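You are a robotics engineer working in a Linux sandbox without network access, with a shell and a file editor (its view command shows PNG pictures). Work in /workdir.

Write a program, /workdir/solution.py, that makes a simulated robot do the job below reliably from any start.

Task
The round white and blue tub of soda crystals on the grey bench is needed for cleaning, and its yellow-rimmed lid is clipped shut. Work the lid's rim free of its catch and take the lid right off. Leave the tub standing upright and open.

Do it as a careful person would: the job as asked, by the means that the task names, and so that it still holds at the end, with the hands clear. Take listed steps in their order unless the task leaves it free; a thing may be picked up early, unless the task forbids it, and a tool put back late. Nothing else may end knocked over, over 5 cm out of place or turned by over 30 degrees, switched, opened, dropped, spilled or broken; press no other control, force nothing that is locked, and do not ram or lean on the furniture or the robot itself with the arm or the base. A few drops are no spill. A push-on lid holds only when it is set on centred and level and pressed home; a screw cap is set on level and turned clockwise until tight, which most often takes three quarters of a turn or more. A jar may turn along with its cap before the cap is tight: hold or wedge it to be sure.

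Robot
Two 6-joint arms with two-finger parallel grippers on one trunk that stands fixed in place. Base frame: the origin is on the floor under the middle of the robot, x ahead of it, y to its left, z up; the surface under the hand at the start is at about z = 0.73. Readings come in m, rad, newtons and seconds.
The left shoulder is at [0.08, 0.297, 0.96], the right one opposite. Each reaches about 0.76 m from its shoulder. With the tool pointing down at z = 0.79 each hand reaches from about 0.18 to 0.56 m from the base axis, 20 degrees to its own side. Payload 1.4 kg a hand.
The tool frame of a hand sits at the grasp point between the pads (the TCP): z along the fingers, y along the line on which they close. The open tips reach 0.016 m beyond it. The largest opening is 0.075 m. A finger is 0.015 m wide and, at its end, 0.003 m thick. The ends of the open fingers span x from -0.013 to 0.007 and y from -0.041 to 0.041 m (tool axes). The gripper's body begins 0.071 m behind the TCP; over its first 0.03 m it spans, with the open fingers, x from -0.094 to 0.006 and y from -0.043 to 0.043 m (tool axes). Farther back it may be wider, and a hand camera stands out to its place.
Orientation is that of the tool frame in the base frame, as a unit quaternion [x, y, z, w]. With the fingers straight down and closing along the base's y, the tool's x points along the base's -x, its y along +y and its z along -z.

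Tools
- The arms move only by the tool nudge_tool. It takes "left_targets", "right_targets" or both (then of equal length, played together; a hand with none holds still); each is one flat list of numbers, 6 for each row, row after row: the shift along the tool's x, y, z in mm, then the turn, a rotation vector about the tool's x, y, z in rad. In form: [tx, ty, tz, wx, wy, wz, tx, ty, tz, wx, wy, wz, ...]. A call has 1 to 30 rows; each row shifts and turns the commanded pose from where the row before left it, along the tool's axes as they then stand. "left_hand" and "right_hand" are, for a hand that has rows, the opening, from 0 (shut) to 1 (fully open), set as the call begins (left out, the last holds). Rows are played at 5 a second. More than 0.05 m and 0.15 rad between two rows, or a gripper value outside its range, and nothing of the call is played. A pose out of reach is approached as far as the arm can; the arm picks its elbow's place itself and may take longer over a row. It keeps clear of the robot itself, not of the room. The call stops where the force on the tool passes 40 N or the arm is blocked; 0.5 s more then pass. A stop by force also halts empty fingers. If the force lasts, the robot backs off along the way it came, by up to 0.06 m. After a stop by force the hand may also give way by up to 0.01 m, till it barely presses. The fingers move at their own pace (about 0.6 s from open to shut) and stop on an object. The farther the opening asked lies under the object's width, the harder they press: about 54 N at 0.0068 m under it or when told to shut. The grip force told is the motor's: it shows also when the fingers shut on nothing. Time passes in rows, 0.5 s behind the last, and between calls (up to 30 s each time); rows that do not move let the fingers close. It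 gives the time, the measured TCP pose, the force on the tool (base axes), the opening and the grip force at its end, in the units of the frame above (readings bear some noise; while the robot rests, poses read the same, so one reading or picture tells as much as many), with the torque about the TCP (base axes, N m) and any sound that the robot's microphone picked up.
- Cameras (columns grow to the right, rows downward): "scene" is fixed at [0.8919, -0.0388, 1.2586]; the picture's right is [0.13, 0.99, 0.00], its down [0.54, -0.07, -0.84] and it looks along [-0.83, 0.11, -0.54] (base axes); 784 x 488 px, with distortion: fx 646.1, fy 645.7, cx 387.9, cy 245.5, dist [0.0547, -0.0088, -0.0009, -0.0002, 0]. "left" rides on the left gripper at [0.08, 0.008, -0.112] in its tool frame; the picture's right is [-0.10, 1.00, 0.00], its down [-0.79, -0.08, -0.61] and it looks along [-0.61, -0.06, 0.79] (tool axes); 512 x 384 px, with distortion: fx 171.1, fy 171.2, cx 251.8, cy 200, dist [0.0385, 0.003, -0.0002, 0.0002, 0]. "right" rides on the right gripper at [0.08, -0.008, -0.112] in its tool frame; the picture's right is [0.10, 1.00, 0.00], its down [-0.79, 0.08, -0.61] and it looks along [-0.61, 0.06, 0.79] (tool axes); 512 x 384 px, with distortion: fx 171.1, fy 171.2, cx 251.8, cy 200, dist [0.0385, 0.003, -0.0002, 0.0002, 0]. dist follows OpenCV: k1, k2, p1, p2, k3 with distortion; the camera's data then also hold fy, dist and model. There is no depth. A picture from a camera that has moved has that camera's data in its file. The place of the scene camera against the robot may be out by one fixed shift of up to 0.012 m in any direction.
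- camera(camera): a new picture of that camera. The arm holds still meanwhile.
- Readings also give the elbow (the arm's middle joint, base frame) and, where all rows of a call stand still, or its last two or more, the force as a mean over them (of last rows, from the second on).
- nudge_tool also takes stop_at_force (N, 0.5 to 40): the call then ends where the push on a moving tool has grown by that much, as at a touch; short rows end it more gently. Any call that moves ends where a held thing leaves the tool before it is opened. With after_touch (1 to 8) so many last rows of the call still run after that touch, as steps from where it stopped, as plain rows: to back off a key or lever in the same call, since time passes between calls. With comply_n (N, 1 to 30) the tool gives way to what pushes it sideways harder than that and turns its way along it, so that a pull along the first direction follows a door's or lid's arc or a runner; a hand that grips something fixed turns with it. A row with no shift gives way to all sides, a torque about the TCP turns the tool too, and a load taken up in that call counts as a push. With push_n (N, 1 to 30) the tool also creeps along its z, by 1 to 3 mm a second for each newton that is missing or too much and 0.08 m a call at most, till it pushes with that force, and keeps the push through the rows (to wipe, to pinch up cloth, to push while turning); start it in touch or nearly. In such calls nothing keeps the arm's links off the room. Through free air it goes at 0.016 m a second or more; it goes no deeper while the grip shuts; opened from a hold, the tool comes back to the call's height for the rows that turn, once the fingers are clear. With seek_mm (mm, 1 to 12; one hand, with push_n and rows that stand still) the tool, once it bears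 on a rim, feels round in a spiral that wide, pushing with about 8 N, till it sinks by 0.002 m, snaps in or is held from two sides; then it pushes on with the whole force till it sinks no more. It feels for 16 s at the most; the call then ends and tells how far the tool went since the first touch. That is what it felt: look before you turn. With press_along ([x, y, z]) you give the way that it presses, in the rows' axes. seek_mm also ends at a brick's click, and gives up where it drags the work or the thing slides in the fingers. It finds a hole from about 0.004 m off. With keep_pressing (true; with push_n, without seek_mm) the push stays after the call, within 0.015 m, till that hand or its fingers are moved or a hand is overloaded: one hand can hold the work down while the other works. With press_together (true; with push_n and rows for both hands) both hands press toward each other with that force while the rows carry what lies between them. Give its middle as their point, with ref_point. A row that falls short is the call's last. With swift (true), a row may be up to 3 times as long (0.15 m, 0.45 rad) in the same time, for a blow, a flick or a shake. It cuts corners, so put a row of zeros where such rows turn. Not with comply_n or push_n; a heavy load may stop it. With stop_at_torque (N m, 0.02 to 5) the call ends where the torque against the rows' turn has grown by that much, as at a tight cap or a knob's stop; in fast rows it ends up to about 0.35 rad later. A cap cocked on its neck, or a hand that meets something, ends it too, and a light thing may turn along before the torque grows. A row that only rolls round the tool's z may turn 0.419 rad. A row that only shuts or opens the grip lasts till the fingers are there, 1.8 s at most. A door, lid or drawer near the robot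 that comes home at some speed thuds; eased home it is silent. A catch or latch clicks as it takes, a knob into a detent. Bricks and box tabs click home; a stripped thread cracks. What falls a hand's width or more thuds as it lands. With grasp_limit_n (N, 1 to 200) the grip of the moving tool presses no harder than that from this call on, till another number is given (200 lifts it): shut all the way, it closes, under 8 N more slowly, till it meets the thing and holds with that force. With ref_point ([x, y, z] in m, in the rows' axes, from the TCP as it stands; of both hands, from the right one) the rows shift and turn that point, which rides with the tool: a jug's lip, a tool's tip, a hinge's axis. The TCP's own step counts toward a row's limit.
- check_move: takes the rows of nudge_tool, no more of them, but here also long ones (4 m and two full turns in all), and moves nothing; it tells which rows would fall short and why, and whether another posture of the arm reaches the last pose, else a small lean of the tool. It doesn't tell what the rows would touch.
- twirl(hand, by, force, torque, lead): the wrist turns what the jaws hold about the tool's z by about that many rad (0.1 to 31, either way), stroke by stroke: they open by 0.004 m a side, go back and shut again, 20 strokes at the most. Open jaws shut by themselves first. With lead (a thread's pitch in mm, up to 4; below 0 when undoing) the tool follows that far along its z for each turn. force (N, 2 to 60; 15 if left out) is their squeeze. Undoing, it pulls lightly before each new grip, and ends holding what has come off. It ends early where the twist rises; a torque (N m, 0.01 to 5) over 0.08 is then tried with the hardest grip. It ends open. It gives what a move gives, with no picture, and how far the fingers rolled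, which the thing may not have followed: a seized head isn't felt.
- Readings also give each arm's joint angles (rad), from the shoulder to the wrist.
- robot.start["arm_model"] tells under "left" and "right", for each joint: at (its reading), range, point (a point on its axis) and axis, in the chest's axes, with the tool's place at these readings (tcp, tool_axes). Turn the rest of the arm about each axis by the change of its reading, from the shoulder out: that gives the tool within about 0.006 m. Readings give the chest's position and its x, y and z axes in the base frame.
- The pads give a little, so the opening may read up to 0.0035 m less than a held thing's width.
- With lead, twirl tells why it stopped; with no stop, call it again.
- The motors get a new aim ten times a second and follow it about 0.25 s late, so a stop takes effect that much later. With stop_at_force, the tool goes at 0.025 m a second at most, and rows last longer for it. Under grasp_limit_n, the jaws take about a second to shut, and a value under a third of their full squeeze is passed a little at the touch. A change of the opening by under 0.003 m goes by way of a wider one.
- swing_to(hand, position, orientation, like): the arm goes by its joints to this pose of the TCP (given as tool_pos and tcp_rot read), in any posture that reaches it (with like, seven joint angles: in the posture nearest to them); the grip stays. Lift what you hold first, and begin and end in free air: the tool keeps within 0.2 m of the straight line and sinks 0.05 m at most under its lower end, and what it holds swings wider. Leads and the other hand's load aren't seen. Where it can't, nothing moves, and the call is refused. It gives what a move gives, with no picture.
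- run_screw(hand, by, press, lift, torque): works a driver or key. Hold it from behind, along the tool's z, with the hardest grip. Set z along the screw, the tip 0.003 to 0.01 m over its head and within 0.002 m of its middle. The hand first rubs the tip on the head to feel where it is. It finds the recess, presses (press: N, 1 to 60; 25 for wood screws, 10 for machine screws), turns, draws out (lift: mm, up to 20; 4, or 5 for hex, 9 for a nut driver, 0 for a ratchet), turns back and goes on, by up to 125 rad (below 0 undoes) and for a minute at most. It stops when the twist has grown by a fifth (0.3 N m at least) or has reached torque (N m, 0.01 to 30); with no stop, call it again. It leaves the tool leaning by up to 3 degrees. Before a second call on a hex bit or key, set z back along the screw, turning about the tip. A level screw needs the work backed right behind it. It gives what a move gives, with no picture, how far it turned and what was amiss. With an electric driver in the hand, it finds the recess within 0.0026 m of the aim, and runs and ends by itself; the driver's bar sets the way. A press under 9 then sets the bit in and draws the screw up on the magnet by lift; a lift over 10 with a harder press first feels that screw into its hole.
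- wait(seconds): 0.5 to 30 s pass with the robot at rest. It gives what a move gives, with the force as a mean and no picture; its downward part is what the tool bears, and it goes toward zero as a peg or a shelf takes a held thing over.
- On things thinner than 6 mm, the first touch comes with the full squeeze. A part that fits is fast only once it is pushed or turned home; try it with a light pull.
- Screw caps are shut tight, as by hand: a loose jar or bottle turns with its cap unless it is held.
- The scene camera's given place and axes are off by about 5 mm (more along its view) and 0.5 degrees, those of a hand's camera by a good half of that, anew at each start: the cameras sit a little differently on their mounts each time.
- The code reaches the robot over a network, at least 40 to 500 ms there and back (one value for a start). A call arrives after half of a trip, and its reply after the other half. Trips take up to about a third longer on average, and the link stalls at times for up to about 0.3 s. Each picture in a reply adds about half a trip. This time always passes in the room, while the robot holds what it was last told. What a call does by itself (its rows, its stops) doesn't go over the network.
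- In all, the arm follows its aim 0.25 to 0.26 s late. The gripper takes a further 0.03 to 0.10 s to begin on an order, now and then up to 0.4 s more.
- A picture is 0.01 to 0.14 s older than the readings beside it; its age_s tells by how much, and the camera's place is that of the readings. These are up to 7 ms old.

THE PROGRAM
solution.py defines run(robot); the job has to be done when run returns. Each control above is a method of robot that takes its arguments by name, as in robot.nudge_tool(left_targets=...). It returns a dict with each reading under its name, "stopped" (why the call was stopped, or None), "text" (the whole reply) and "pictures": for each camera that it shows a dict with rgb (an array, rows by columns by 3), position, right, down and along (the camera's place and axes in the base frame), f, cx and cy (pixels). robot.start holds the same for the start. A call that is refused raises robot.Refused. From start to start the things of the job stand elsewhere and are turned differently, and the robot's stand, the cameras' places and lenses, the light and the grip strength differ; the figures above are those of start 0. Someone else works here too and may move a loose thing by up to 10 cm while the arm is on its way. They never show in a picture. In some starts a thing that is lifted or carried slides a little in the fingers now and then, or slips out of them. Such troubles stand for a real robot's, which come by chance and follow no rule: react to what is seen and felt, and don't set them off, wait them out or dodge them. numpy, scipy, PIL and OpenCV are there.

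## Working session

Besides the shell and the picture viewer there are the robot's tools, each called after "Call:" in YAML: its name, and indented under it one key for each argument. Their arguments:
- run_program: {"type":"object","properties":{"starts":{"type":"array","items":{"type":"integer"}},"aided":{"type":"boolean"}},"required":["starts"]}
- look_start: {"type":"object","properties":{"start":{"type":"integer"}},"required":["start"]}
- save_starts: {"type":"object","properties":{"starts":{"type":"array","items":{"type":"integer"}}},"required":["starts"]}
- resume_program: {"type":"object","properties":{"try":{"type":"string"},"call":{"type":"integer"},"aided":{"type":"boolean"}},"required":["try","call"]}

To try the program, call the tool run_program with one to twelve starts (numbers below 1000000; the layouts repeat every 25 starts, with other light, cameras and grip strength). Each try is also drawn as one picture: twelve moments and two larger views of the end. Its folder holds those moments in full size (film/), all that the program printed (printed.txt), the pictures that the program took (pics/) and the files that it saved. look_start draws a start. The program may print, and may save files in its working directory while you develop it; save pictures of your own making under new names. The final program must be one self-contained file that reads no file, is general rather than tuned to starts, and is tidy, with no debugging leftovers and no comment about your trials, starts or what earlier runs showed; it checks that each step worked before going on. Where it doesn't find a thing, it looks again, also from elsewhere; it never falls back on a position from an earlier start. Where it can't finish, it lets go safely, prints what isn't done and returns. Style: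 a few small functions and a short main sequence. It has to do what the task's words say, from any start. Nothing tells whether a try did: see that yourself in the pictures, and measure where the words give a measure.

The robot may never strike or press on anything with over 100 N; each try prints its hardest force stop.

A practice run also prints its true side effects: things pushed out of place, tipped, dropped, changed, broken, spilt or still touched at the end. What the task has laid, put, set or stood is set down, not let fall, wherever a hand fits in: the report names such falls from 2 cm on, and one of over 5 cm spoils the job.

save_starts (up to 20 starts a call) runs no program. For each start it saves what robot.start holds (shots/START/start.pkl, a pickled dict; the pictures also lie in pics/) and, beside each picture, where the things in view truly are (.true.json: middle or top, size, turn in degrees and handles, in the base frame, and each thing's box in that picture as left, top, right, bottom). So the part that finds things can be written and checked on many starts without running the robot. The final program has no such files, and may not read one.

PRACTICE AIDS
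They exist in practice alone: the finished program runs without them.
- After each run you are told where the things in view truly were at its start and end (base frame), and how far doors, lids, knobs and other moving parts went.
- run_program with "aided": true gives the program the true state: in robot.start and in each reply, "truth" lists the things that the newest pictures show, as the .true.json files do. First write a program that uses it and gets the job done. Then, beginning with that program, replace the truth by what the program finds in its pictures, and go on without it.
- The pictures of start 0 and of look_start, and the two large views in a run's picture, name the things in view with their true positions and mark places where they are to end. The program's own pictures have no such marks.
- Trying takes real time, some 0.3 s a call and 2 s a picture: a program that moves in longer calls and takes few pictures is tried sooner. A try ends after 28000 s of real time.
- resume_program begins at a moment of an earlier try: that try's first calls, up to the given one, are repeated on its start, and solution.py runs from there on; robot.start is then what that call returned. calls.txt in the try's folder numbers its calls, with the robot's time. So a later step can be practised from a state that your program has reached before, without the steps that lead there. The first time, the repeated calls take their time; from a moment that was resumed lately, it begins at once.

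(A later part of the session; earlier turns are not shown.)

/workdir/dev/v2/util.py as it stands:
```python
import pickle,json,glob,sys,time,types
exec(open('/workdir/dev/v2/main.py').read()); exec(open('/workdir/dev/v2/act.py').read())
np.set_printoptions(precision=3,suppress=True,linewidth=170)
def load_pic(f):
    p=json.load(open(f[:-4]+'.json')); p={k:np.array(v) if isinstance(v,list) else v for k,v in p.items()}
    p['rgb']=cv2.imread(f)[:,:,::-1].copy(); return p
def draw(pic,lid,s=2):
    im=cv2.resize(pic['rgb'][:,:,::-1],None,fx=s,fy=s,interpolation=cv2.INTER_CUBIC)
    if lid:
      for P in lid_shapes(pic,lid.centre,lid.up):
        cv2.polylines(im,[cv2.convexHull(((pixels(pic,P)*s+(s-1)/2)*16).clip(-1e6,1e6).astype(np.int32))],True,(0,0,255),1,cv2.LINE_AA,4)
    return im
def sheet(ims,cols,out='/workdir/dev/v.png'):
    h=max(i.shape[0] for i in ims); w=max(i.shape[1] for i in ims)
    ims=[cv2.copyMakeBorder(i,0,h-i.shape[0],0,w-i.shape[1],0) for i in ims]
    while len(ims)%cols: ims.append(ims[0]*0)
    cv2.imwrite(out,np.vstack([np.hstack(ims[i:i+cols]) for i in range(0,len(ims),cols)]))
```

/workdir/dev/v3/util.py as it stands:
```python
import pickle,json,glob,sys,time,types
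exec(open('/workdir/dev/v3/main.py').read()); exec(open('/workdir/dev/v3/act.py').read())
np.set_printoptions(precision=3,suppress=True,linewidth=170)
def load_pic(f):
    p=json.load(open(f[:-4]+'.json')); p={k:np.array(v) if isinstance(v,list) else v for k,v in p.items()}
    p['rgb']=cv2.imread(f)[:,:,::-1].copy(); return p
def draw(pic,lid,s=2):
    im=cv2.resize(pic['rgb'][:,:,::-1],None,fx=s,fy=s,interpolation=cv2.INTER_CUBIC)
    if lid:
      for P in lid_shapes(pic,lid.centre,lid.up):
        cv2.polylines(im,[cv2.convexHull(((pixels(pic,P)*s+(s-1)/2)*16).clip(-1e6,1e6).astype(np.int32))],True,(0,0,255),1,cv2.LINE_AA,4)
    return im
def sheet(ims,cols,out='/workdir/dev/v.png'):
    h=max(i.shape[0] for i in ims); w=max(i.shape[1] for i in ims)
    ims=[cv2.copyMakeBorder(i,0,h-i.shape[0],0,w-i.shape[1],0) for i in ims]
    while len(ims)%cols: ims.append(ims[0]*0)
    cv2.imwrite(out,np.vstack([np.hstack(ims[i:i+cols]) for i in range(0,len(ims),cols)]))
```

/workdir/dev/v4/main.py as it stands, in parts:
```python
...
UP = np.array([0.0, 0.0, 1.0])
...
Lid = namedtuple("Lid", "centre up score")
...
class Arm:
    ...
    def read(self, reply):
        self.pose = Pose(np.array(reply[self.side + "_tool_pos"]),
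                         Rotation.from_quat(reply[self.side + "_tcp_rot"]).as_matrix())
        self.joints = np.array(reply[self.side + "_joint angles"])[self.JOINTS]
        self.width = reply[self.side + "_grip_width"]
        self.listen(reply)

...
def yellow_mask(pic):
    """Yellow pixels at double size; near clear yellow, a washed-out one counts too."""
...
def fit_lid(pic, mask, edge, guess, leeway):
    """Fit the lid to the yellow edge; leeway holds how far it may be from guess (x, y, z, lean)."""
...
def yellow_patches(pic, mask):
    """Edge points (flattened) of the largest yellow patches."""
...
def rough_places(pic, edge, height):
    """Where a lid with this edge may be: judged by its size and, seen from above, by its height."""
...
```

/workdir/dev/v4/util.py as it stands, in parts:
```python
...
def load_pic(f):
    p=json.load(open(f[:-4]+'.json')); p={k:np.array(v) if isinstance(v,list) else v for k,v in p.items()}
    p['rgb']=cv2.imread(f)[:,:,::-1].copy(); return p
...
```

```bash
cd /workdir; ls runs/041_start420; cat runs/041_start420/log.txt | cut -c1-260; cat runs/041_start420/printed.txt
```

```text
c003.jpg
c005.jpg
c008.jpg
c010.jpg
c012.jpg
c015.jpg
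c017.jpg
c025.jpg
c027.jpg
c030.jpg
c032.jpg
c034.jpg
c037.jpg
c039.jpg
c047.jpg
c049.jpg
c052.jpg
c054.jpg
c056.jpg
c059.jpg
c061.jpg
c069.jpg
c071.jpg
c074.jpg
c076.jpg
c078.jpg
c081.jpg
c083.jpg
c091.jpg
c093.jpg
c096.jpg
c098.jpg
c100.jpg
c103.jpg
c105.jpg
c113.jpg
c115.jpg
c118.jpg
c120.jpg
c122.jpg
c125.jpg
c127.jpg
calls.txt
film
film.png
log.txt
pics
printed.txt
solution.py
1 t=1.3 l 3 rows [ 321.7  233.  1007.7] F [3.2, 0.0, 3.4] w 0.075 0.1 q [ 0.25 -0.    1.7   1.26  1.57  0.01]
2 t=4.3 r 12 rows [ 306.4 -405.8 1006.8] F [3.5, -0.7, 1.6] w 0.075 0.0 q [-0.4  -0.01  1.71  1.26  1.57 -0.01]
3 camera scene
  find_lid -> None
4 t=6.4 l 6 rows [ 439.1  124.8 1001.8] F [-1.1, 1.2, -1.1] w 0.0 38.4 q [0.43 0.54 1.03 1.32 1.57 0.  ]
5 camera left
  camera_error -> [ 2.2 -5.5  1.3]
  find_lid -> Lid([687.2  68.5 792.4] [0.006 0.018] 0.61)
6 t=8.8 l 6 rows [ 324.6  232.4 1007.9] F [3.7, -1.5, 1.9] w 0.0 38.6 q [0.25 0.   1.7  1.25 1.58 0.  ]
  locate -> Lid([687.2  68.5 836. ] [0. 0.] 0.61)
  pry_stances -> (St(in -85 sl 25 p 0 c 15 -1) St(in 95 sl 55 p 30 c 0 1))
7 t=12.8 r 17 rows [617.1 -29.6 901.1] F [-6.3, -3.1, 1.1] w 0.0 38.9 q [ 0.3   0.81  1.48 -0.15  1.22  1.36]
8 camera right
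  camera_error -> [2.7 0.3 2. ]
  find_lid -> Lid([683.   66.5 855.8] [-0.046 -0.018] 0.76)
9 t=14.6 r 4 rows [670.6 -30.9 843.7] F [-11.3, -3.0, 2.4] w 0.0 38.5 q [ 0.26  1.11  1.19 -0.22  1.19  1.35]
10 camera right
  geo gap 26.6 below 13.3 slant 38 lead -0.35 pitch 29.9 score 0.75
11 t=16.8 r 4 rows [679.  -13.4 838.2] F [-8.3, -2.2, 1.4] w 0.0 39.5 q [ 0.29  1.18  1.08 -0.18  1.22  1.36]
12 camera right
  geo gap 13.9 below 19.3 slant 44 lead -0.30 pitch 29.8 score 0.74
  close_in -> Lid([681.7  68.5 851. ] [-0.041 -0.016] 0.74)
13 t=18.9 r 3 rows [680.2  -3.3 838.3] F [-7.7, -3.1, 1.6] w 0.0 38.9 q [ 0.31  1.2   1.04 -0.16  1.24  1.37]
14 t=23.1 l 18 rows [654.3 183.  892.3] F [-11.0, -0.8, 5.0] w 0.0 38.4 q [-0.09  1.29  1.16 -0.87  0.44  1.83]
15 camera left
  find_lid -> Lid([705.2  65.6 816.8] [0.023 0.001] 0.45)
16 t=25.2 l 5 rows [687.3 164.8 797.9] F [-8.4, -0.2, 4.6] w 0.0 38.5 q [-0.05  1.78  0.49 -0.63  0.49  1.82]
17 camera left
  close_in -> None
18 t=27.7 l 5 rows [678.5 198.6 812.9] F [-10.6, -1.9, 4.3] w 0.0 38.7 q [-0.11  1.67  0.67 -0.76  0.43  1.82]
19 t=29.2 l 4 rows [674.2 198.2 915.1] F [4.4, 0.8, -2.9] w 0.0 38.4 q [-0.11  1.3   1.01 -0.7   0.42  1.81]
20 t=30.6 r 4 rows [667.4 -33.6 837. ] F [9.1, 3.1, -2.8] w 0.0 38.9 q [ 0.26  1.11  1.22 -0.24  1.2   1.35]
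21 t=31.8 r 3 rows [666.6 -33.2 918.2] F [2.5, 1.3, -1.9] w 0.0 39.3 q [ 0.26  0.96  1.17 -0.03  1.2   1.35]
22 t=36.0 r 17 rows [ 306.5 -402.8 1007.4] F [1.1, -0.2, 0.6] w 0.0 38.1 q [-0.4  -0.01  1.71  1.26  1.57  0.01]
23 t=40.0 l 17 rows [ 321.1  231.6 1007.9] F [-1.3, 1.8, -0.5] w 0.0 38.5 q [0.26 0.   1.7  1.26 1.57 0.  ]
24 t=40.8 r 1 rows [ 307.7 -404.4 1004.8] F [-4.5, 4.0, -3.1] w 0.0 39.0 q [-0.4   0.    1.71  1.26  1.57  0.  ]
25 camera scene
  find_lid -> None
26 t=42.9 l 6 rows [ 439.4  123.2 1002.7] F [-6.1, 3.5, -4.0] w 0.0 38.7 q [0.44 0.55 1.02 1.32 1.57 0.  ]
27 camera left
  find_lid -> Lid([682.9  68.5 795.2] [ 0.01  -0.005] 0.67)
28 t=45.2 l 6 rows [ 325.1  232.4 1007.2] F [5.2, -2.5, 4.7] w 0.0 38.7 q [0.25 0.   1.7  1.25 1.58 0.  ]
  locate -> Lid([682.9  68.5 836. ] [0. 0.] 0.67)
  pry_stances -> (St(in -85 sl 25 p 0 c 15 -1) St(in 95 sl 55 p 30 c 0 1))
29 t=49.2 r 17 rows [614.5 -30.1 900.9] F [-2.5, -1.5, -1.0] w 0.0 38.5 q [ 0.3   0.8   1.5  -0.17  1.23  1.36]
30 camera right
  find_lid -> Lid([682.   66.3 856.6] [-0.047 -0.013] 0.75)
31 t=51.3 r 5 rows [670.7 -30.8 844.1] F [-3.9, -0.7, 2.0] w 0.0 38.9 q [ 0.26  1.11  1.19 -0.22  1.2   1.35]
32 camera right
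  geo gap 27.4 below 13.3 slant 38 lead -0.35 pitch 29.9 score 0.72
33 t=54.0 r 4 rows [681.3 -12.9 838.2] F [-13.8, -3.8, 2.9] w 0.0 37.7 q [ 0.29  1.19  1.06 -0.16  1.23  1.36]
34 camera right
  geo gap 13.3 below 19.5 slant 45 lead -0.29 pitch 29.9 score 0.74
  close_in -> Lid([681.8  68.2 850.8] [-0.044 -0.013] 0.74)
35 t=56.1 r 3 rows [680.8  -2.5 838.3] F [-9.2, -4.0, 2.1] w 0.0 38.3 q [ 0.31  1.2   1.03 -0.15  1.24  1.36]
36 t=60.1 l 17 rows [649.9 182.8 890. ] F [-3.7, 0.0, 2.7] w 0.0 38.3 q [-0.09  1.27  1.2  -0.88  0.44  1.82]
37 camera left
  find_lid -> Lid([705.2  64.2 815.3] [0.074 0.002] 0.73)
38 t=62.4 l 6 rows [684.6 164.6 785.1] F [9.6, 0.3, -6.3] w 0.0 38.5 q [-0.05  1.82  0.42 -0.55  0.47  1.83]
39 camera left
  close_in -> None
40 t=65.0 l 5 rows [677.6 198.1 816.3] F [-13.4, -1.6, 5.2] w 0.0 39.0 q [-0.11  1.64  0.71 -0.73  0.42  1.82]
41 t=66.5 l 4 rows [674.8 196.5 922.9] F [-6.9, -0.8, -0.1] w 0.0 38.9 q [-0.11  1.29  1.   -0.64  0.41  1.82]
42 t=67.9 r 4 rows [668.1 -33.7 838.7] F [6.2, 2.1, -0.5] w 0.0 38.0 q [ 0.26  1.11  1.22 -0.23  1.19  1.34]
43 t=69.2 r 3 rows [666.2 -33.6 917.4] F [1.0, 0.5, -2.4] w 0.0 38.6 q [ 0.26  0.96  1.18 -0.04  1.19  1.34]
44 t=73.2 r 17 rows [ 308.6 -403.9 1006.8] F [4.0, -0.9, 2.5] w 0.0 38.7 q [-0.4  -0.    1.71  1.26  1.57  0.01]
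45 t=77.4 l 18 rows [ 321.   233.1 1005.4] F [3.5, -1.2, 2.5] w 0.0 38.4 q [ 0.25 -0.01  1.72  1.25  1.57  0.  ]
46 t=78.4 r 1 rows [ 308.5 -403.8 1002.3] F [1.5, 2.4, 0.0] w 0.0 38.7 q [-0.4   0.01  1.71  1.26  1.57  0.  ]
47 camera scene
  find_lid -> None
48 t=80.8 l 6 rows [ 439.5  122.9 1002.7] F [-8.6, 4.8, -5.3] w 0.0 38.9 q [0.44 0.55 1.02 1.33 1.57 0.  ]
49 camera left
  find_lid -> Lid([681.7  70.1 796.3] [ 0.01  -0.016] 0.68)
50 t=83.1 l 6 rows [ 323.1  232.6 1004.5] F [4.6, -1.3, 3.0] w 0.0 38.5 q [ 0.25 -0.    1.72  1.24  1.57  0.  ]
  locate -> Lid([681.7  70.1 836. ] [0. 0.] 0.68)
  pry_stances -> (St(in -85 sl 25 p 0 c 15 -1) St(in 95 sl 55 p 30 c 0 1))
51 t=87.2 r 17 rows [612.4 -26.2 900.3] F [-10.2, -3.0, 1.8] w 0.0 39.0 q [ 0.3   0.8   1.51 -0.18  1.23  1.36]
52 camera right
  find_lid -> Lid([682.   66.6 856.2] [-0.048 -0.013] 0.73)
53 t=89.2 r 5 rows [670.8 -30.9 844.5] F [-7.4, -2.1, 2.2] w 0.0 38.9 q [ 0.26  1.11  1.19 -0.22  1.2   1.34]
54 camera right
  geo gap 26.7 below 13.1 slant 38 lead -0.35 pitch 29.7 score 0.75
55 t=91.6 r 4 rows [679.4 -13.2 839.2] F [-7.1, -2.5, 1.3] w 0.0 38.2 q [ 0.29  1.18  1.07 -0.16  1.23  1.36]
56 camera right
  geo gap 13.7 below 18.5 slant 44 lead -0.31 pitch 30.1 score 0.74
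  close_in -> Lid([682.   68.5 850.9] [-0.044 -0.014] 0.74)
57 t=93.8 r 3 rows [680.4  -1.3 839.7] F [-7.4, -3.5, 1.4] w 0.0 38.8 q [ 0.31  1.2   1.03 -0.14  1.24  1.37]
58 t=97.8 l 17 rows [648.1 185.9 887.5] F [-10.5, -1.5, 4.1] w 0.0 38.4 q [-0.09  1.28  1.21 -0.9   0.44  1.83]
59 camera left
  find_lid -> Lid([706.1  64.2 814.8] [0.07  0.009] 0.70)
60 t=100.0 l 6 rows [687.4 163.9 792.3] F [1.0, 0.9, 0.9] w 0.0 38.2 q [-0.05  1.81  0.43 -0.57  0.48  1.84]
61 camera left
  close_in -> None
62 t=102.6 l 5 rows [681.7 198.7 824. ] F [-13.8, -2.3, 7.2] w 0.0 37.9 q [-0.11  1.65  0.68 -0.73  0.42  1.83]
63 t=104.0 l 4 rows [675.7 195.5 911.9] F [-5.7, -0.6, -0.9] w 0.0 38.2 q [-0.11  1.31  1.   -0.66  0.42  1.83]
64 t=105.4 r 4 rows [667.8 -34.4 838.1] F [9.0, 3.5, -2.4] w 0.0 38.6 q [ 0.26  1.11  1.22 -0.23  1.2   1.34]
65 t=106.7 r 3 rows [666.3 -32.8 917.4] F [-8.1, -1.6, -1.9] w 0.0 38.1 q [ 0.26  0.96  1.17 -0.03  1.19  1.34]
66 t=110.8 r 17 rows [ 308.5 -405.1 1008.8] F [6.2, -2.2, 3.6] w 0.0 39.0 q [-0.4   0.    1.69  1.27  1.57  0.  ]
67 t=115.0 l 18 rows [ 320.8  231.4 1003.8] F [1.7, -0.1, 1.0] w 0.0 39.0 q [ 0.26 -0.    1.72  1.25  1.57  0.01]
68 t=115.9 r 1 rows [ 309.7 -405.3 1005.7] F [-0.3, 0.9, 0.3] w 0.0 38.3 q [-0.4   0.01  1.7   1.26  1.57  0.  ]
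69 camera scene
  find_lid -> None
70 t=118.0 l 6 rows [ 440.6  125.4 1001.1] F [-9.9, 4.7, -5.5] w 0.0 38.5 q [ 0.43  0.55  1.03  1.32  1.57 -0.  ]
71 camera left
  find_lid -> Lid([686.6  68.7 792.7] [0.01 0.02] 0.62)
72 t=120.3 l 6 rows [ 324.4  233.5 1004.6] F [6.0, -1.9, 3.6] w 0.0 38.4 q [ 0.25 -0.    1.71  1.24  1.58  0.  ]
  locate -> Lid([686.6  68.7 836. ] [0. 0.] 0.62)
  pry_stances -> (St(in -85 sl 25 p 0 c 15 -1) St(in 95 sl 55 p 30 c 0 1))
73 t=124.3 r 17 rows [616.6 -28.4 902.4] F [-8.1, -1.3, 0.7] w 0.0 38.1 q [ 0.3   0.81  1.48 -0.14  1.23  1.35]
74 camera right
  find_lid -> Lid([683.1  67.  856.2] [-0.047 -0.017] 0.77)
75 t=126.2 r 4 rows [670.4 -29.3 844.5] F [-13.0, -2.9, 3.8] w 0.0 39.0 q [ 0.27  1.11  1.19 -0.22  1.2   1.35]
76 camera right
  geo gap 25.7 below 13.0 slant 38 lead -0.35 pitch 29.9 score 0.72
77 t=128.7 r 4 rows [679.2 -12.8 839.6] F [-6.3, -3.2, 0.5] w 0.0 38.7 q [ 0.29  1.18  1.07 -0.17  1.22  1.35]
78 camera right
  geo gap 13.1 below 18.6 slant 44 lead -0.31 pitch 29.9 score 0.70
  close_in -> Lid([681.8  68.3 851.5] [-0.045 -0.015] 0.70)
79 t=130.9 r 3 rows [680.6  -1.7 840.6] F [-6.1, -3.0, 2.5] w 0.0 38.1 q [ 0.31  1.2   1.03 -0.15  1.24  1.36]
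80 t=135.1 l 18 rows [653.6 183.8 891.1] F [-6.6, -1.6, 2.8] w 0.0 39.1 q [-0.09  1.29  1.17 -0.88  0.44  1.83]
81 camera left
  find_lid -> Lid([706.1  64.8 816.6] [0.025 0.014] 0.45)
82 t=137.3 l 6 rows [686.5 164.3 787.3] F [7.3, 0.9, -3.8] w 0.0 38.4 q [-0.05  1.83  0.43 -0.61  0.5   1.83]
83 camera left
  close_in -> None
84 t=139.9 l 5 rows [683.3 200.  827. ] F [-8.6, -1.5, 5.3] w 0.0 38.9 q [-0.11  1.66  0.67 -0.78  0.44  1.83]
85 t=141.3 l 4 rows [674.5 196.5 914.7] F [0.0, 0.4, -2.5] w 0.0 39.1 q [-0.11  1.3   1.02 -0.72  0.44  1.83]
86 t=142.7 r 4 rows [667.9 -33.8 840.1] F [6.5, 3.1, -2.9] w 0.0 38.6 q [ 0.26  1.1   1.22 -0.23  1.2   1.35]
87 t=143.9 r 3 rows [665.2 -31.1 917.4] F [4.8, 0.8, -2.4] w 0.0 38.5 q [ 0.26  0.96  1.18 -0.04  1.19  1.34]
88 t=148.0 r 17 rows [ 308.4 -406.8 1005. ] F [5.8, -0.4, 2.2] w 0.0 39.0 q [-0.41  0.    1.71  1.25  1.57 -0.01]
89 t=152.2 l 18 rows [ 321.8  232.6 1005.6] F [4.3, -0.9, 2.5] w 0.0 38.7 q [ 0.25 -0.01  1.71  1.25  1.57  0.  ]
90 t=153.0 r 1 rows [ 307.9 -407.  1002.8] F [-6.2, 2.8, -4.2] w 0.0 38.8 q [-0.4   0.01  1.71  1.25  1.57 -0.  ]
91 camera scene
  find_lid -> None
92 t=155.2 l 6 rows [ 438.4  124.5 1002.1] F [-6.3, 3.3, -2.5] w 0.0 39.1 q [0.44 0.54 1.03 1.32 1.57 0.  ]
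93 camera left
  find_lid -> Lid([685.8  69.1 793. ] [0.008 0.003] 0.63)
94 t=157.5 l 6 rows [ 323.8  233.8 1005.4] F [3.2, -1.0, 2.3] w 0.0 38.8 q [ 0.25 -0.    1.71  1.24  1.57 -0.  ]
  locate -> Lid([685.8  69.1 836. ] [0. 0.] 0.63)
  pry_stances -> (St(in -85 sl 25 p 0 c 15 -1) St(in 95 sl 55 p 30 c 0 1))
95 t=161.6 r 17 rows [616.8 -28.6 899.6] F [-6.7, -2.7, 2.1] w 0.0 38.4 q [ 0.3   0.81  1.48 -0.15  1.23  1.36]
96 camera right
  find_lid -> Lid([682.7  66.8 855.6] [-0.048 -0.016] 0.73)
97 t=163.6 r 5 rows [672.  -28.6 844.9] F [-5.6, -0.8, 1.8] w 0.0 38.8 q [ 0.27  1.12  1.18 -0.22  1.2   1.35]
98 camera right
  geo gap 24.8 below 12.6 slant 39 lead -0.34 pitch 29.3 score 0.71
99 t=165.9 r 4 rows [679.9 -11.4 839.5] F [-9.2, -3.1, 2.4] w 0.0 38.6 q [ 0.3   1.18  1.07 -0.17  1.23  1.36]
100 camera right
  geo gap 11.8 below 18.4 slant 44 lead -0.30 pitch 29.8 score 0.73
  close_in -> Lid([681.9  68.4 851. ] [-0.048 -0.012] 0.73)
101 t=168.0 r 3 rows [680.   -1.  839.7] F [-6.2, -2.7, 1.6] w 0.0 38.7 q [ 0.31  1.2   1.04 -0.16  1.24  1.37]
102 t=172.2 l 18 rows [652.5 184.8 892.3] F [-8.9, -1.3, 4.8] w 0.0 38.4 q [-0.09  1.29  1.17 -0.89  0.44  1.83]
103 camera left
  find_lid -> Lid([705.6  65.5 816.5] [0.022 0.006] 0.46)
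104 t=174.4 l 6 rows [686.3 164.9 784.7] F [7.6, 1.7, -5.6] w 0.0 38.3 q [-0.05  1.85  0.39 -0.59  0.49  1.83]
105 camera left
  close_in -> None
106 t=176.8 l 5 rows [682.4 199.1 827.7] F [-6.2, 0.0, 2.6] w 0.0 38.5 q [-0.11  1.66  0.65 -0.77  0.43  1.82]
107 t=178.2 l 4 rows [676.3 196.2 913.5] F [6.2, 0.5, -5.3] w 0.0 38.7 q [-0.11  1.32  0.99 -0.71  0.43  1.82]
108 t=179.8 r 4 rows [667.5 -32.8 839.3] F [5.1, 1.9, 0.1] w 0.0 38.4 q [ 0.26  1.11  1.22 -0.24  1.2   1.34]
109 t=181.0 r 3 rows [665.  -32.1 916.6] F [-0.1, 0.1, -0.7] w 0.0 38.8 q [ 0.26  0.96  1.18 -0.04  1.2   1.34]
110 t=185.0 r 17 rows [ 307.8 -405.9 1005.9] F [5.3, -1.0, 2.1] w 0.0 38.9 q [-0.4   0.    1.7   1.26  1.57 -0.  ]
111 t=189.2 l 18 rows [ 321.   233.7 1005.7] F [5.3, -0.8, 2.4] w 0.0 38.6 q [ 0.25 -0.    1.71  1.25  1.57 -0.  ]
112 t=190.1 r 1 rows [ 308.9 -404.7 1004.2] F [-4.5, 2.9, -1.8] w 0.0 39.2 q [-0.4   0.01  1.71  1.26  1.57  0.  ]
113 camera scene
  find_lid -> None
114 t=192.2 l 6 rows [ 438.8  124.2 1000.9] F [-8.9, 4.2, -5.3] w 0.0 38.4 q [0.44 0.54 1.03 1.32 1.57 0.  ]
115 camera left
  find_lid -> Lid([689.3  68.4 790.1] [-0.     0.018] 0.62)
116 t=194.4 l 6 rows [ 323.9  233.7 1006. ] F [4.1, -1.9, 2.6] w 0.0 39.0 q [ 0.25 -0.    1.71  1.24  1.57 -0.  ]
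  locate -> Lid([689.3  68.4 836. ] [0. 0.] 0.62)
  pry_stances -> (St(in -85 sl 25 p 0 c 15 -1) St(in 95 sl 55 p 30 c 0 1))
117 t=198.6 r 17 rows [619.1 -31.3 898.7] F [-5.4, -1.4, 2.2] w 0.0 38.8 q [ 0.29  0.82  1.48 -0.16  1.22  1.36]
118 camera right
  find_lid -> Lid([683.3  66.6 855.6] [-0.047 -0.015] 0.75)
119 t=200.4 r 4 rows [670.6 -29.2 842.1] F [-12.3, -3.0, 3.4] w 0.0 38.8 q [ 0.27  1.12  1.19 -0.22  1.2   1.35]
120 camera right
  geo gap 25.1 below 15.1 slant 38 lead -0.35 pitch 29.8 score 0.71
121 t=202.8 r 4 rows [679.6 -12.3 838.5] F [-6.7, -3.0, -0.6] w 0.0 38.1 q [ 0.29  1.18  1.07 -0.17  1.23  1.36]
122 camera right
  geo gap 13.1 below 19.5 slant 44 lead -0.31 pitch 30.1 score 0.75
  close_in -> Lid([682.   68.8 851.3] [-0.045 -0.016] 0.75)
123 t=204.9 r 3 rows [680.7   0.3 839.7] F [-7.8, -3.0, 2.6] w 0.0 38.4 q [ 0.31  1.2   1.02 -0.14  1.24  1.37]
124 t=209.1 l 18 rows [657.3 184.7 891.5] F [-9.7, -1.4, 5.6] w 0.0 38.2 q [-0.09  1.31  1.13 -0.88  0.44  1.84]
125 camera left
  find_lid -> Lid([705.8  65.1 816.5] [0.026 0.012] 0.45)
126 t=211.1 l 5 rows [685.8 165.3 790.6] F [-1.0, 1.1, 1.4] w 0.0 38.2 q [-0.05  1.82  0.45 -0.64  0.49  1.84]
127 camera left
  close_in -> None
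128 t=213.6 l 5 rows [679.5 199.2 817.1] F [-12.2, -2.0, 6.5] w 0.0 38.4 q [-0.11  1.67  0.68 -0.78  0.44  1.82]
129 t=215.0 l 4 rows [674.4 196.3 912.5] F [1.9, -0.1, -2.4] w 0.0 38.6 q [-0.11  1.31  1.01 -0.71  0.43  1.83]
130 t=216.4 r 4 rows [667.3 -32.5 840.1] F [8.5, 2.6, -2.4] w 0.0 38.4 q [ 0.26  1.1   1.22 -0.24  1.2   1.34]
131 t=217.6 r 3 rows [665.7 -33.1 919.8] F [-5.2, -0.1, -1.9] w 0.0 38.0 q [ 0.26  0.95  1.18 -0.03  1.19  1.34]
132 t=221.9 r 17 rows [ 305.2 -405.5 1007.6] F [6.0, -2.2, 2.7] w 0.0 38.6 q [-0.4  -0.01  1.71  1.26  1.57 -0.  ]
Not done: the lid is still clipped on
```

```bash
cd /workdir/runs/041_start420; cat ../../dev/mont.py; python3 ../../dev/mont.py /tmp/m.png 3 1.0 c003.jpg c005.jpg c015.jpg c017.jpg c037.jpg c039.jpg; ls pics | head -20; cat ../../dev/v4/util.py
```

```text
import sys,cv2,numpy as np,glob
# mont.py out cols scale [crop x0,y0,x1,y1] files...
out,cols,sc=sys.argv[1],int(sys.argv[2]),float(sys.argv[3]); a=sys.argv[4:]; crop=None
if ',' in a[0] and not a[0].endswith('png'): crop=list(map(int,a[0].split(','))); a=a[1:]
ims=[]
for f in a:
    im=cv2.imread(f)
    if crop: im=im[crop[1]:crop[3],crop[0]:crop[2]]
    im=cv2.resize(im,None,fx=sc,fy=sc,interpolation=cv2.INTER_CUBIC if sc>1 else cv2.INTER_AREA)
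    cv2.putText(im,'/'.join(f.split('/')[-3::2])[:-4],(3,14),0,0.45,(0,0,255),1); ims.append(im)
h=max(i.shape[0] for i in ims); w=max(i.shape[1] for i in ims)
ims=[cv2.copyMakeBorder(i,0,h-i.shape[0],0,w-i.shape[1],0) for i in ims]
while len(ims)%cols: ims.append(np.zeros_like(ims[0]))
cv2.imwrite(out,np.vstack([np.hstack(ims[i:i+cols]) for i in range(0,len(ims),cols)]))
000_left.json
000_left.png
000_right.json
000_right.png
000_scene.json
000_scene.png
003_scene.json
003_scene.png
005_left.json
005_left.png
009_right.json
009_right.png
011_right.json
011_right.png
013_right.json
013_right.png
017_left.json
017_left.png
020_left.json
020_left.png
import pickle,json,glob,sys,time,types
exec(open('/workdir/dev/v4/main.py').read()); exec(open('/workdir/dev/v4/act.py').read())
np.set_printoptions(precision=3,suppress=True,linewidth=170)
def load_pic(f):
    p=json.load(open(f[:-4]+'.json')); p={k:np.array(v) if isinstance(v,list) else v for k,v in p.items()}
    p['rgb']=cv2.imread(f)[:,:,::-1].copy(); return p
def draw(pic,lid,s=2):
    im=cv2.resize(pic['rgb'][:,:,::-1],None,fx=s,fy=s,interpolation=cv2.INTER_CUBIC)
    if lid:
      for P in lid_shapes(pic,lid.centre,lid.up):
        cv2.polylines(im,[cv2.convexHull(((pixels(pic,P)*s+(s-1)/2)*16).clip(-1e6,1e6).astype(np.int32))],True,(0,0,255),1,cv2.LINE_AA,4)
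    return im
def sheet(ims,cols,out='/workdir/dev/v.png'):
    h=max(i.shape[0] for i in ims); w=max(i.shape[1] for i in ims)
    ims=[cv2.copyMakeBorder(i,0,h-i.shape[0],0,w-i.shape[1],0) for i in ims]
    while len(ims)%cols: ims.append(ims[0]*0)
    cv2.imwrite(out,np.vstack([np.hstack(ims[i:i+cols]) for i in range(0,len(ims),cols)]))
```

View /tmp/m.png

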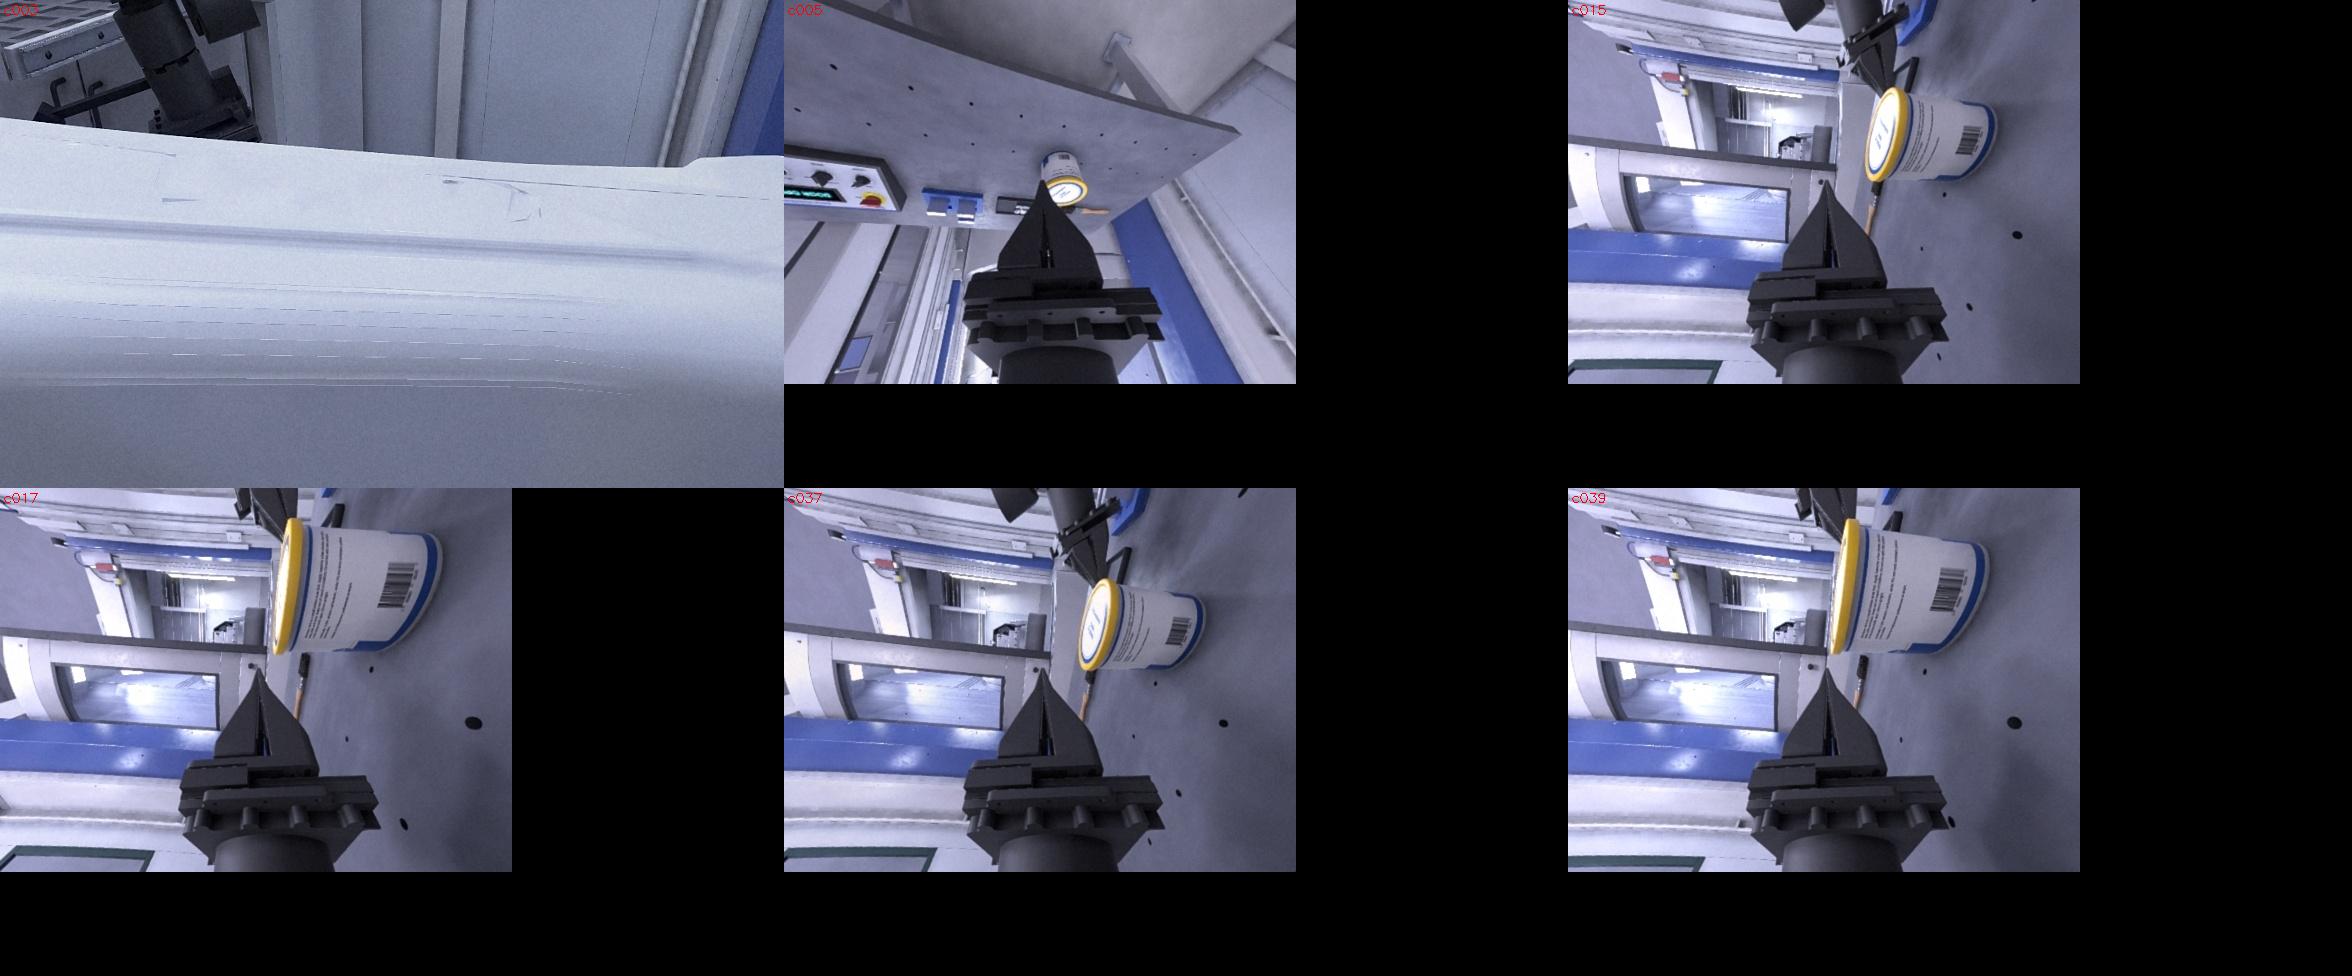

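```bash
cd /workdir; ls runs/041_start420/pics | tr '\n' ' '; head -30 runs/041_start420/calls.txt | cut -c1-200; cat > /tmp/a.py <<'E'
exec(open('/workdir/dev/v4/util.py').read())
fs=sorted(glob.glob('/workdir/runs/041_start420/pics/*_left.png'))
for f in fs[1:10]:
    pic=load_pic(f); mask=yellow_mask(pic)
    print(f[-12:],pic['position'],pic['along'],pic['right'])
    for edge in yellow_patches(pic,mask):
        for c in rough_places(pic,edge,0.8):
            l=fit_lid(pic,mask,edge,Lid(c,UP,0),(0.05,0.05,0.05,0.08))
            if l.score>0.2: print('    ',c,l)
E
python3 /tmp/a.py
```

```text
000_left.json 000_left.png 000_right.json 000_right.png 000_scene.json 000_scene.png 003_scene.json 003_scene.png 005_left.json 005_left.png 009_right.json 009_right.png 011_right.json 011_right.png 013_right.json 013_right.png 017_left.json 017_left.png 020_left.json 020_left.png 030_scene.json 030_scene.png 032_left.json 032_left.png 036_right.json 036_right.png 038_right.json 038_right.png 040_right.json 040_right.png 044_left.json 044_left.png 047_left.json 047_left.png 058_scene.json 058_scene.png 060_left.json 060_left.png 064_right.json 064_right.png 066_right.json 066_right.png 068_right.json 068_right.png 072_left.json 072_left.png 075_left.json 075_left.png 085_scene.json 085_scene.png 087_left.json 087_left.png 091_right.json 091_right.png 093_right.json 093_right.png 095_right.json 095_right.png 099_left.json 099_left.png 101_left.json 101_left.png 111_scene.json 111_scene.png 113_left.json 113_left.png 117_right.json 117_right.png 119_right.json 119_right.png 121_right.json 121_right.png 125_left.json 125_left.png 127_left.json 127_left.png 136_scene.json 136_scene.png 138_left.json 138_left.png 141_right.json 141_right.png 144_right.json 144_right.png 146_right.json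 146_right.png 149_left.json 149_left.png 152_left.json 152_left.png 1 1.3 s nudge_tool
2 4.3 s nudge_tool
3 4.4 s camera
4 6.4 s nudge_tool
5 6.5 s camera
6 8.8 s nudge_tool
7 12.8 s nudge_tool
8 12.9 s camera
9 14.6 s nudge_tool
10 14.7 s camera
11 16.8 s nudge_tool
12 16.9 s camera
13 18.9 s nudge_tool
14 23.1 s nudge_tool
15 23.2 s camera
16 25.2 s nudge_tool
17 25.3 s camera
18 27.7 s nudge_tool
19 29.2 s nudge_tool
20 30.6 s nudge_tool
21 31.8 s nudge_tool
22 36.0 s nudge_tool
23 40.0 s nudge_tool
24 40.8 s nudge_tool
25 40.9 s camera
26 42.9 s nudge_tool
27 43.0 s camera
28 45.2 s nudge_tool
29 49.2 s nudge_tool
30 49.3 s camera
005_left.png [0.347 0.176 1.09 ] [ 0.687 -0.384 -0.617] [0.502 0.865 0.02 ]
     [0.695 0.077 0.773] Lid(centre=array([0.692, 0.073, 0.793]), up=array([-0.003,  0.005,  1.   ]), score=np.float64(0.6162132491680675))
     [0.666 0.085 0.8  ] Lid(centre=array([0.68 , 0.074, 0.803]), up=array([0.03 , 0.004, 1.   ]), score=np.float64(0.6489980713281683))
     [ 0.596 -1.134  0.369] Lid(centre=array([ 0.596, -1.134,  0.372]), up=array([0.007, 0.022, 1.   ]), score=np.float64(0.6741567884638886))
017_left.png [0.53  0.24  0.907] [ 0.918 -0.38  -0.109] [-0.151 -0.082 -0.985]
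     [0.698 0.072 0.811] Lid(centre=array([0.705, 0.066, 0.809]), up=array([0.062, 0.002, 0.998]), score=np.float64(0.6083809351531785))
     [0.718 0.053 0.8  ] Lid(centre=array([0.709, 0.061, 0.808]), up=array([0.021, 0.007, 1.   ]), score=np.float64(0.4190247997481549))
020_left.png [0.563 0.22  0.816] [ 0.916 -0.368 -0.161] [-0.204 -0.082 -0.976]
032_left.png [0.347 0.174 1.091] [ 0.687 -0.385 -0.616] [0.503 0.864 0.021]
     [0.69  0.076 0.781] Lid(centre=array([0.689, 0.072, 0.795]), up=array([ 0.007, -0.004,  1.   ]), score=np.float64(0.6574428803495096))
     [0.669 0.082 0.8  ] Lid(centre=array([0.681, 0.074, 0.802]), up=array([0.027, 0.002, 1.   ]), score=np.float64(0.6715847081979806))
     [ 0.595 -1.132  0.368] Lid(centre=array([ 0.594, -1.13 ,  0.37 ]), up=array([0.016, 0.022, 1.   ]), score=np.float64(0.632013769363167))
044_left.png [0.526 0.239 0.905] [ 0.918 -0.378 -0.117] [-0.158 -0.08  -0.984]
     [0.699 0.07  0.811] Lid(centre=array([0.704, 0.067, 0.81 ]), up=array([0.079, 0.001, 0.997]), score=np.float64(0.716445364143243))
     [0.72 0.05 0.8 ] Lid(centre=array([0.707, 0.064, 0.808]), up=array([0.061, 0.007, 0.998]), score=np.float64(0.6792940320232896))
047_left.png [0.562 0.221 0.809] [ 0.898 -0.382 -0.218] [-0.27  -0.087 -0.959]
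060_left.png [0.348 0.174 1.091] [ 0.686 -0.385 -0.617] [0.506 0.862 0.025]
     [0.689 0.077 0.782] Lid(centre=array([0.688, 0.074, 0.796]), up=array([0.015, 0.003, 1.   ]), score=np.float64(0.6432033145255812))
     [0.669 0.083 0.8  ] Lid(centre=array([0.68 , 0.075, 0.803]), up=array([ 0.026, -0.007,  1.   ]), score=np.float64(0.6749821527722694))
     [ 0.596 -1.128  0.366] Lid(centre=array([ 0.596, -1.131,  0.368]), up=array([0.016, 0.028, 0.999]), score=np.float64(0.6509931618365353))
072_left.png [0.524 0.242 0.902] [ 0.918 -0.379 -0.113] [-0.155 -0.082 -0.985]
     [0.7   0.07  0.808] Lid(centre=array([0.703, 0.068, 0.81 ]), up=array([0.07 , 0.004, 0.998]), score=np.float64(0.6904385318105831))
     [0.715 0.055 0.8  ] Lid(centre=array([0.711, 0.063, 0.806]), up=array([0.055, 0.004, 0.998]), score=np.float64(0.653719428077372))
075_left.png [0.564 0.22  0.815] [ 0.906 -0.376 -0.196] [-0.246 -0.091 -0.965]
```

```bash
cd /workdir; for d in runs/041_start4*; do echo $d; grep -E "find_lid|close_in|locate" $d/log.txt | head -9 | cut -c1-90; done
```

```text
runs/041_start400
  find_lid -> Lid([452.   44.3 838. ] [0.    0.003] 0.89)
  locate -> Lid([452.   44.3 836. ] [0. 0.] 0.89)
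  find_lid -> Lid([454.3  64.1 826.6] [0.043 0.   ] 0.81)
  close_in -> Lid([459.9  66.5 826.6] [0.039 0.006] 0.71)
  find_lid -> Lid([445.2  68.5 842.9] [-0.002  0.01 ] 0.71)
  close_in -> Lid([440.9  68.2 842.2] [-0.001  0.004] 0.70)
  find_lid -> Lid([446.8  67.7 846. ] [-0.005  0.01 ] 0.77)
  close_in -> Lid([445.6  63.1 846.8] [-0.023  0.031] 0.95)
  find_lid -> Lid([ 369.3 -136.1  758.6] [0.004 0.01 ] 0.95)
runs/041_start409
  find_lid -> Lid([602.8  26.3 839.1] [-0.007 -0.004] 0.80)
  locate -> Lid([602.8  26.3 836. ] [0. 0.] 0.80)
  find_lid -> Lid([588.2  26.1 842.1] [-0.007 -0.002] 0.79)
  close_in -> Lid([586.8  29.3 841.5] [-0.009 -0.009] 0.74)
  find_lid -> Lid([561.9  38.1 849. ] [-0.056  0.005] 0.69)
  close_in -> Lid([556.1  33.5 850.2] [-0.086  0.027] 0.96)
  find_lid -> Lid([561.   37.  851.6] [-0.033  0.007] 0.59)
  close_in -> Lid([561.2  30.6 853.4] [-0.07   0.014] 0.97)
  find_lid -> Lid([759.4 157.8 775.3] [-0.016  0.019] 0.95)
runs/041_start413
  find_lid -> Lid([651.  119.8 841.9] [-0.003  0.002] 0.77)
  locate -> Lid([651.  119.8 836. ] [0. 0.] 0.77)
  find_lid -> Lid([636.9 132.1 855.6] [-0.031 -0.041] 0.79)
  close_in -> Lid([636.  130.4 851.3] [-0.031 -0.041] 0.75)
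  find_lid -> Lid([633.7 133.8 837.2] [-0.006 -0.002] 0.66)
  close_in -> Lid([633.2 129.9 836.9] [-0.031  0.006] 0.96)
  find_lid -> Lid([633.  131.9 837.4] [-0.009 -0.002] 0.85)
  close_in -> Lid([635.2 126.4 837.8] [-0.018 -0.004] 0.97)
  find_lid -> Lid([528.2 -12.7 753.3] [-0.002  0.006] 0.98)
runs/041_start414
  find_lid -> None
  find_lid -> Lid([644.9 -13.7 837. ] [-0.015  0.049] 0.52)
  locate -> Lid([644.9 -13.7 836. ] [0. 0.] 0.52)
  find_lid -> Lid([633.5   4.1 848.6] [-0.011 -0.016] 0.75)
  close_in -> Lid([631.3   6.  848.1] [-0.01  -0.018] 0.70)
  find_lid -> Lid([627.5   4.  847. ] [-0.017  0.014] 0.68)
  close_in -> Lid([624.7   0.9 847.3] [-0.05   0.036] 0.98)
  find_lid -> Lid([628.4   2.2 848.8] [-0.029  0.013] 0.71)
  close_in -> Lid([628.2  -2.4 848.5] [-0.024  0.012] 0.96)
runs/041_start415
  find_lid -> Lid([532.   96.9 836.4] [-0.005  0.001] 0.76)
  locate -> Lid([532.   96.9 836. ] [0. 0.] 0.76)
  find_lid -> Lid([521.9  88.2 832.8] [-0.015  0.018] 0.79)
  close_in -> Lid([521.   91.8 831.1] [-0.02   0.015] 0.73)
  find_lid -> Lid([514.1  94.4 837. ] [-0.002  0.002] 0.67)
  close_in -> Lid([514.2  92.5 837.7] [-0.007  0.014] 0.94)
  find_lid -> Lid([516.4  97.6 836.8] [ 0.006 -0.001] 0.77)
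  close_in -> Lid([516.3  95.5 837.1] [-0.008  0.013] 0.99)
  find_lid -> Lid([440.8 -83.1 748. ] [0.003 0.001] 0.98)
runs/041_start417
  find_lid -> Lid([574.8  18.2 836.5] [ 0.003 -0.002] 0.70)
  locate -> Lid([574.8  18.2 836. ] [0. 0.] 0.70)
  find_lid -> Lid([570.4  20.4 836.7] [0.012 0.002] 0.78)
  close_in -> Lid([571.5  24.3 834.6] [0.011 0.001] 0.70)
  find_lid -> Lid([566.9  23.3 842.1] [0.011 0.02 ] 0.49)
  close_in -> Lid([570.5  20.9 843.1] [0.037 0.065] 0.98)
  find_lid -> Lid([565.4  23.1 841.9] [0.015 0.025] 0.52)
  close_in -> Lid([569.   20.7 839.8] [0.051 0.044] 0.99)
  find_lid -> Lid([427.8 -76.2 750.7] [-0.001  0.001] 0.97)
runs/041_start419
  find_lid -> Lid([561.9 119.4 847.1] [-0.002 -0.   ] 0.83)
  locate -> Lid([561.9 119.4 836. ] [0. 0.] 0.83)
  find_lid -> Lid([552.5 120.3 832.5] [-0.007  0.014] 0.79)
  close_in -> Lid([552.5 124.1 831.2] [-0.011  0.02 ] 0.75)
  find_lid -> Lid([564.4 122.9 825.9] [ 0.001 -0.01 ] 0.63)
  close_in -> Lid([565.3 118.  825.5] [-0.008  0.001] 0.99)
  find_lid -> Lid([565.2 122.1 826.4] [ 0.002 -0.004] 0.70)
  close_in -> Lid([567.1 116.5 825.6] [-0.001 -0.015] 0.96)
  find_lid -> Lid([696.3 282.4 732.2] [ 0.006 -0.003] 0.96)
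runs/041_start420
  find_lid -> None
  find_lid -> Lid([687.2  68.5 792.4] [0.006 0.018] 0.61)
  locate -> Lid([687.2  68.5 836. ] [0. 0.] 0.61)
  find_lid -> Lid([683.   66.5 855.8] [-0.046 -0.018] 0.76)
  close_in -> Lid([681.7  68.5 851. ] [-0.041 -0.016] 0.74)
  find_lid -> Lid([705.2  65.6 816.8] [0.023 0.001] 0.45)
  close_in -> None
  find_lid -> None
  find_lid -> Lid([682.9  68.5 795.2] [ 0.01  -0.005] 0.67)
runs/041_start422
  find_lid -> Lid([410.9  11.7 836.4] [-0.009  0.   ] 0.78)
  locate -> Lid([410.9  11.7 836. ] [0. 0.] 0.78)
  find_lid -> Lid([400.8   7.6 834.3] [ 0.017 -0.001] 0.78)
  close_in -> Lid([403.9  12.1 832.2] [0.011 0.002] 0.69)
  find_lid -> Lid([397.9  17.8 842.4] [0.052 0.021] 0.71)
  close_in -> Lid([401.6  16.6 841.2] [0.068 0.03 ] 0.81)
  find_lid -> Lid([397.3  17.1 842.3] [0.061 0.023] 0.64)
  close_in -> Lid([400.9  15.6 838.7] [0.066 0.027] 0.84)
  find_lid -> Lid([ 354.9 -249.8  744.3] [0.    0.012] 0.94)
runs/041_start423
  find_lid -> Lid([546.6  54.7 841. ] [-0.002  0.003] 0.76)
  locate -> Lid([546.6  54.7 836. ] [0. 0.] 0.76)
  find_lid -> Lid([548.3  67.9 851.7] [-0.025 -0.03 ] 0.76)
  close_in -> Lid([546.1  68.6 850.4] [-0.026 -0.033] 0.71)
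  find_lid -> Lid([569.9  64.1 827.8] [0.018 0.002] 0.68)
  close_in -> Lid([570.2  60.4 830. ] [0.005 0.026] 0.99)
  find_lid -> Lid([571.   60.7 830.6] [0.007 0.009] 0.79)
  close_in -> Lid([571.7  58.4 831. ] [0.008 0.012] 0.97)
  find_lid -> Lid([638.2 226.3 736.7] [ 0.014 -0.008] 0.91)
```

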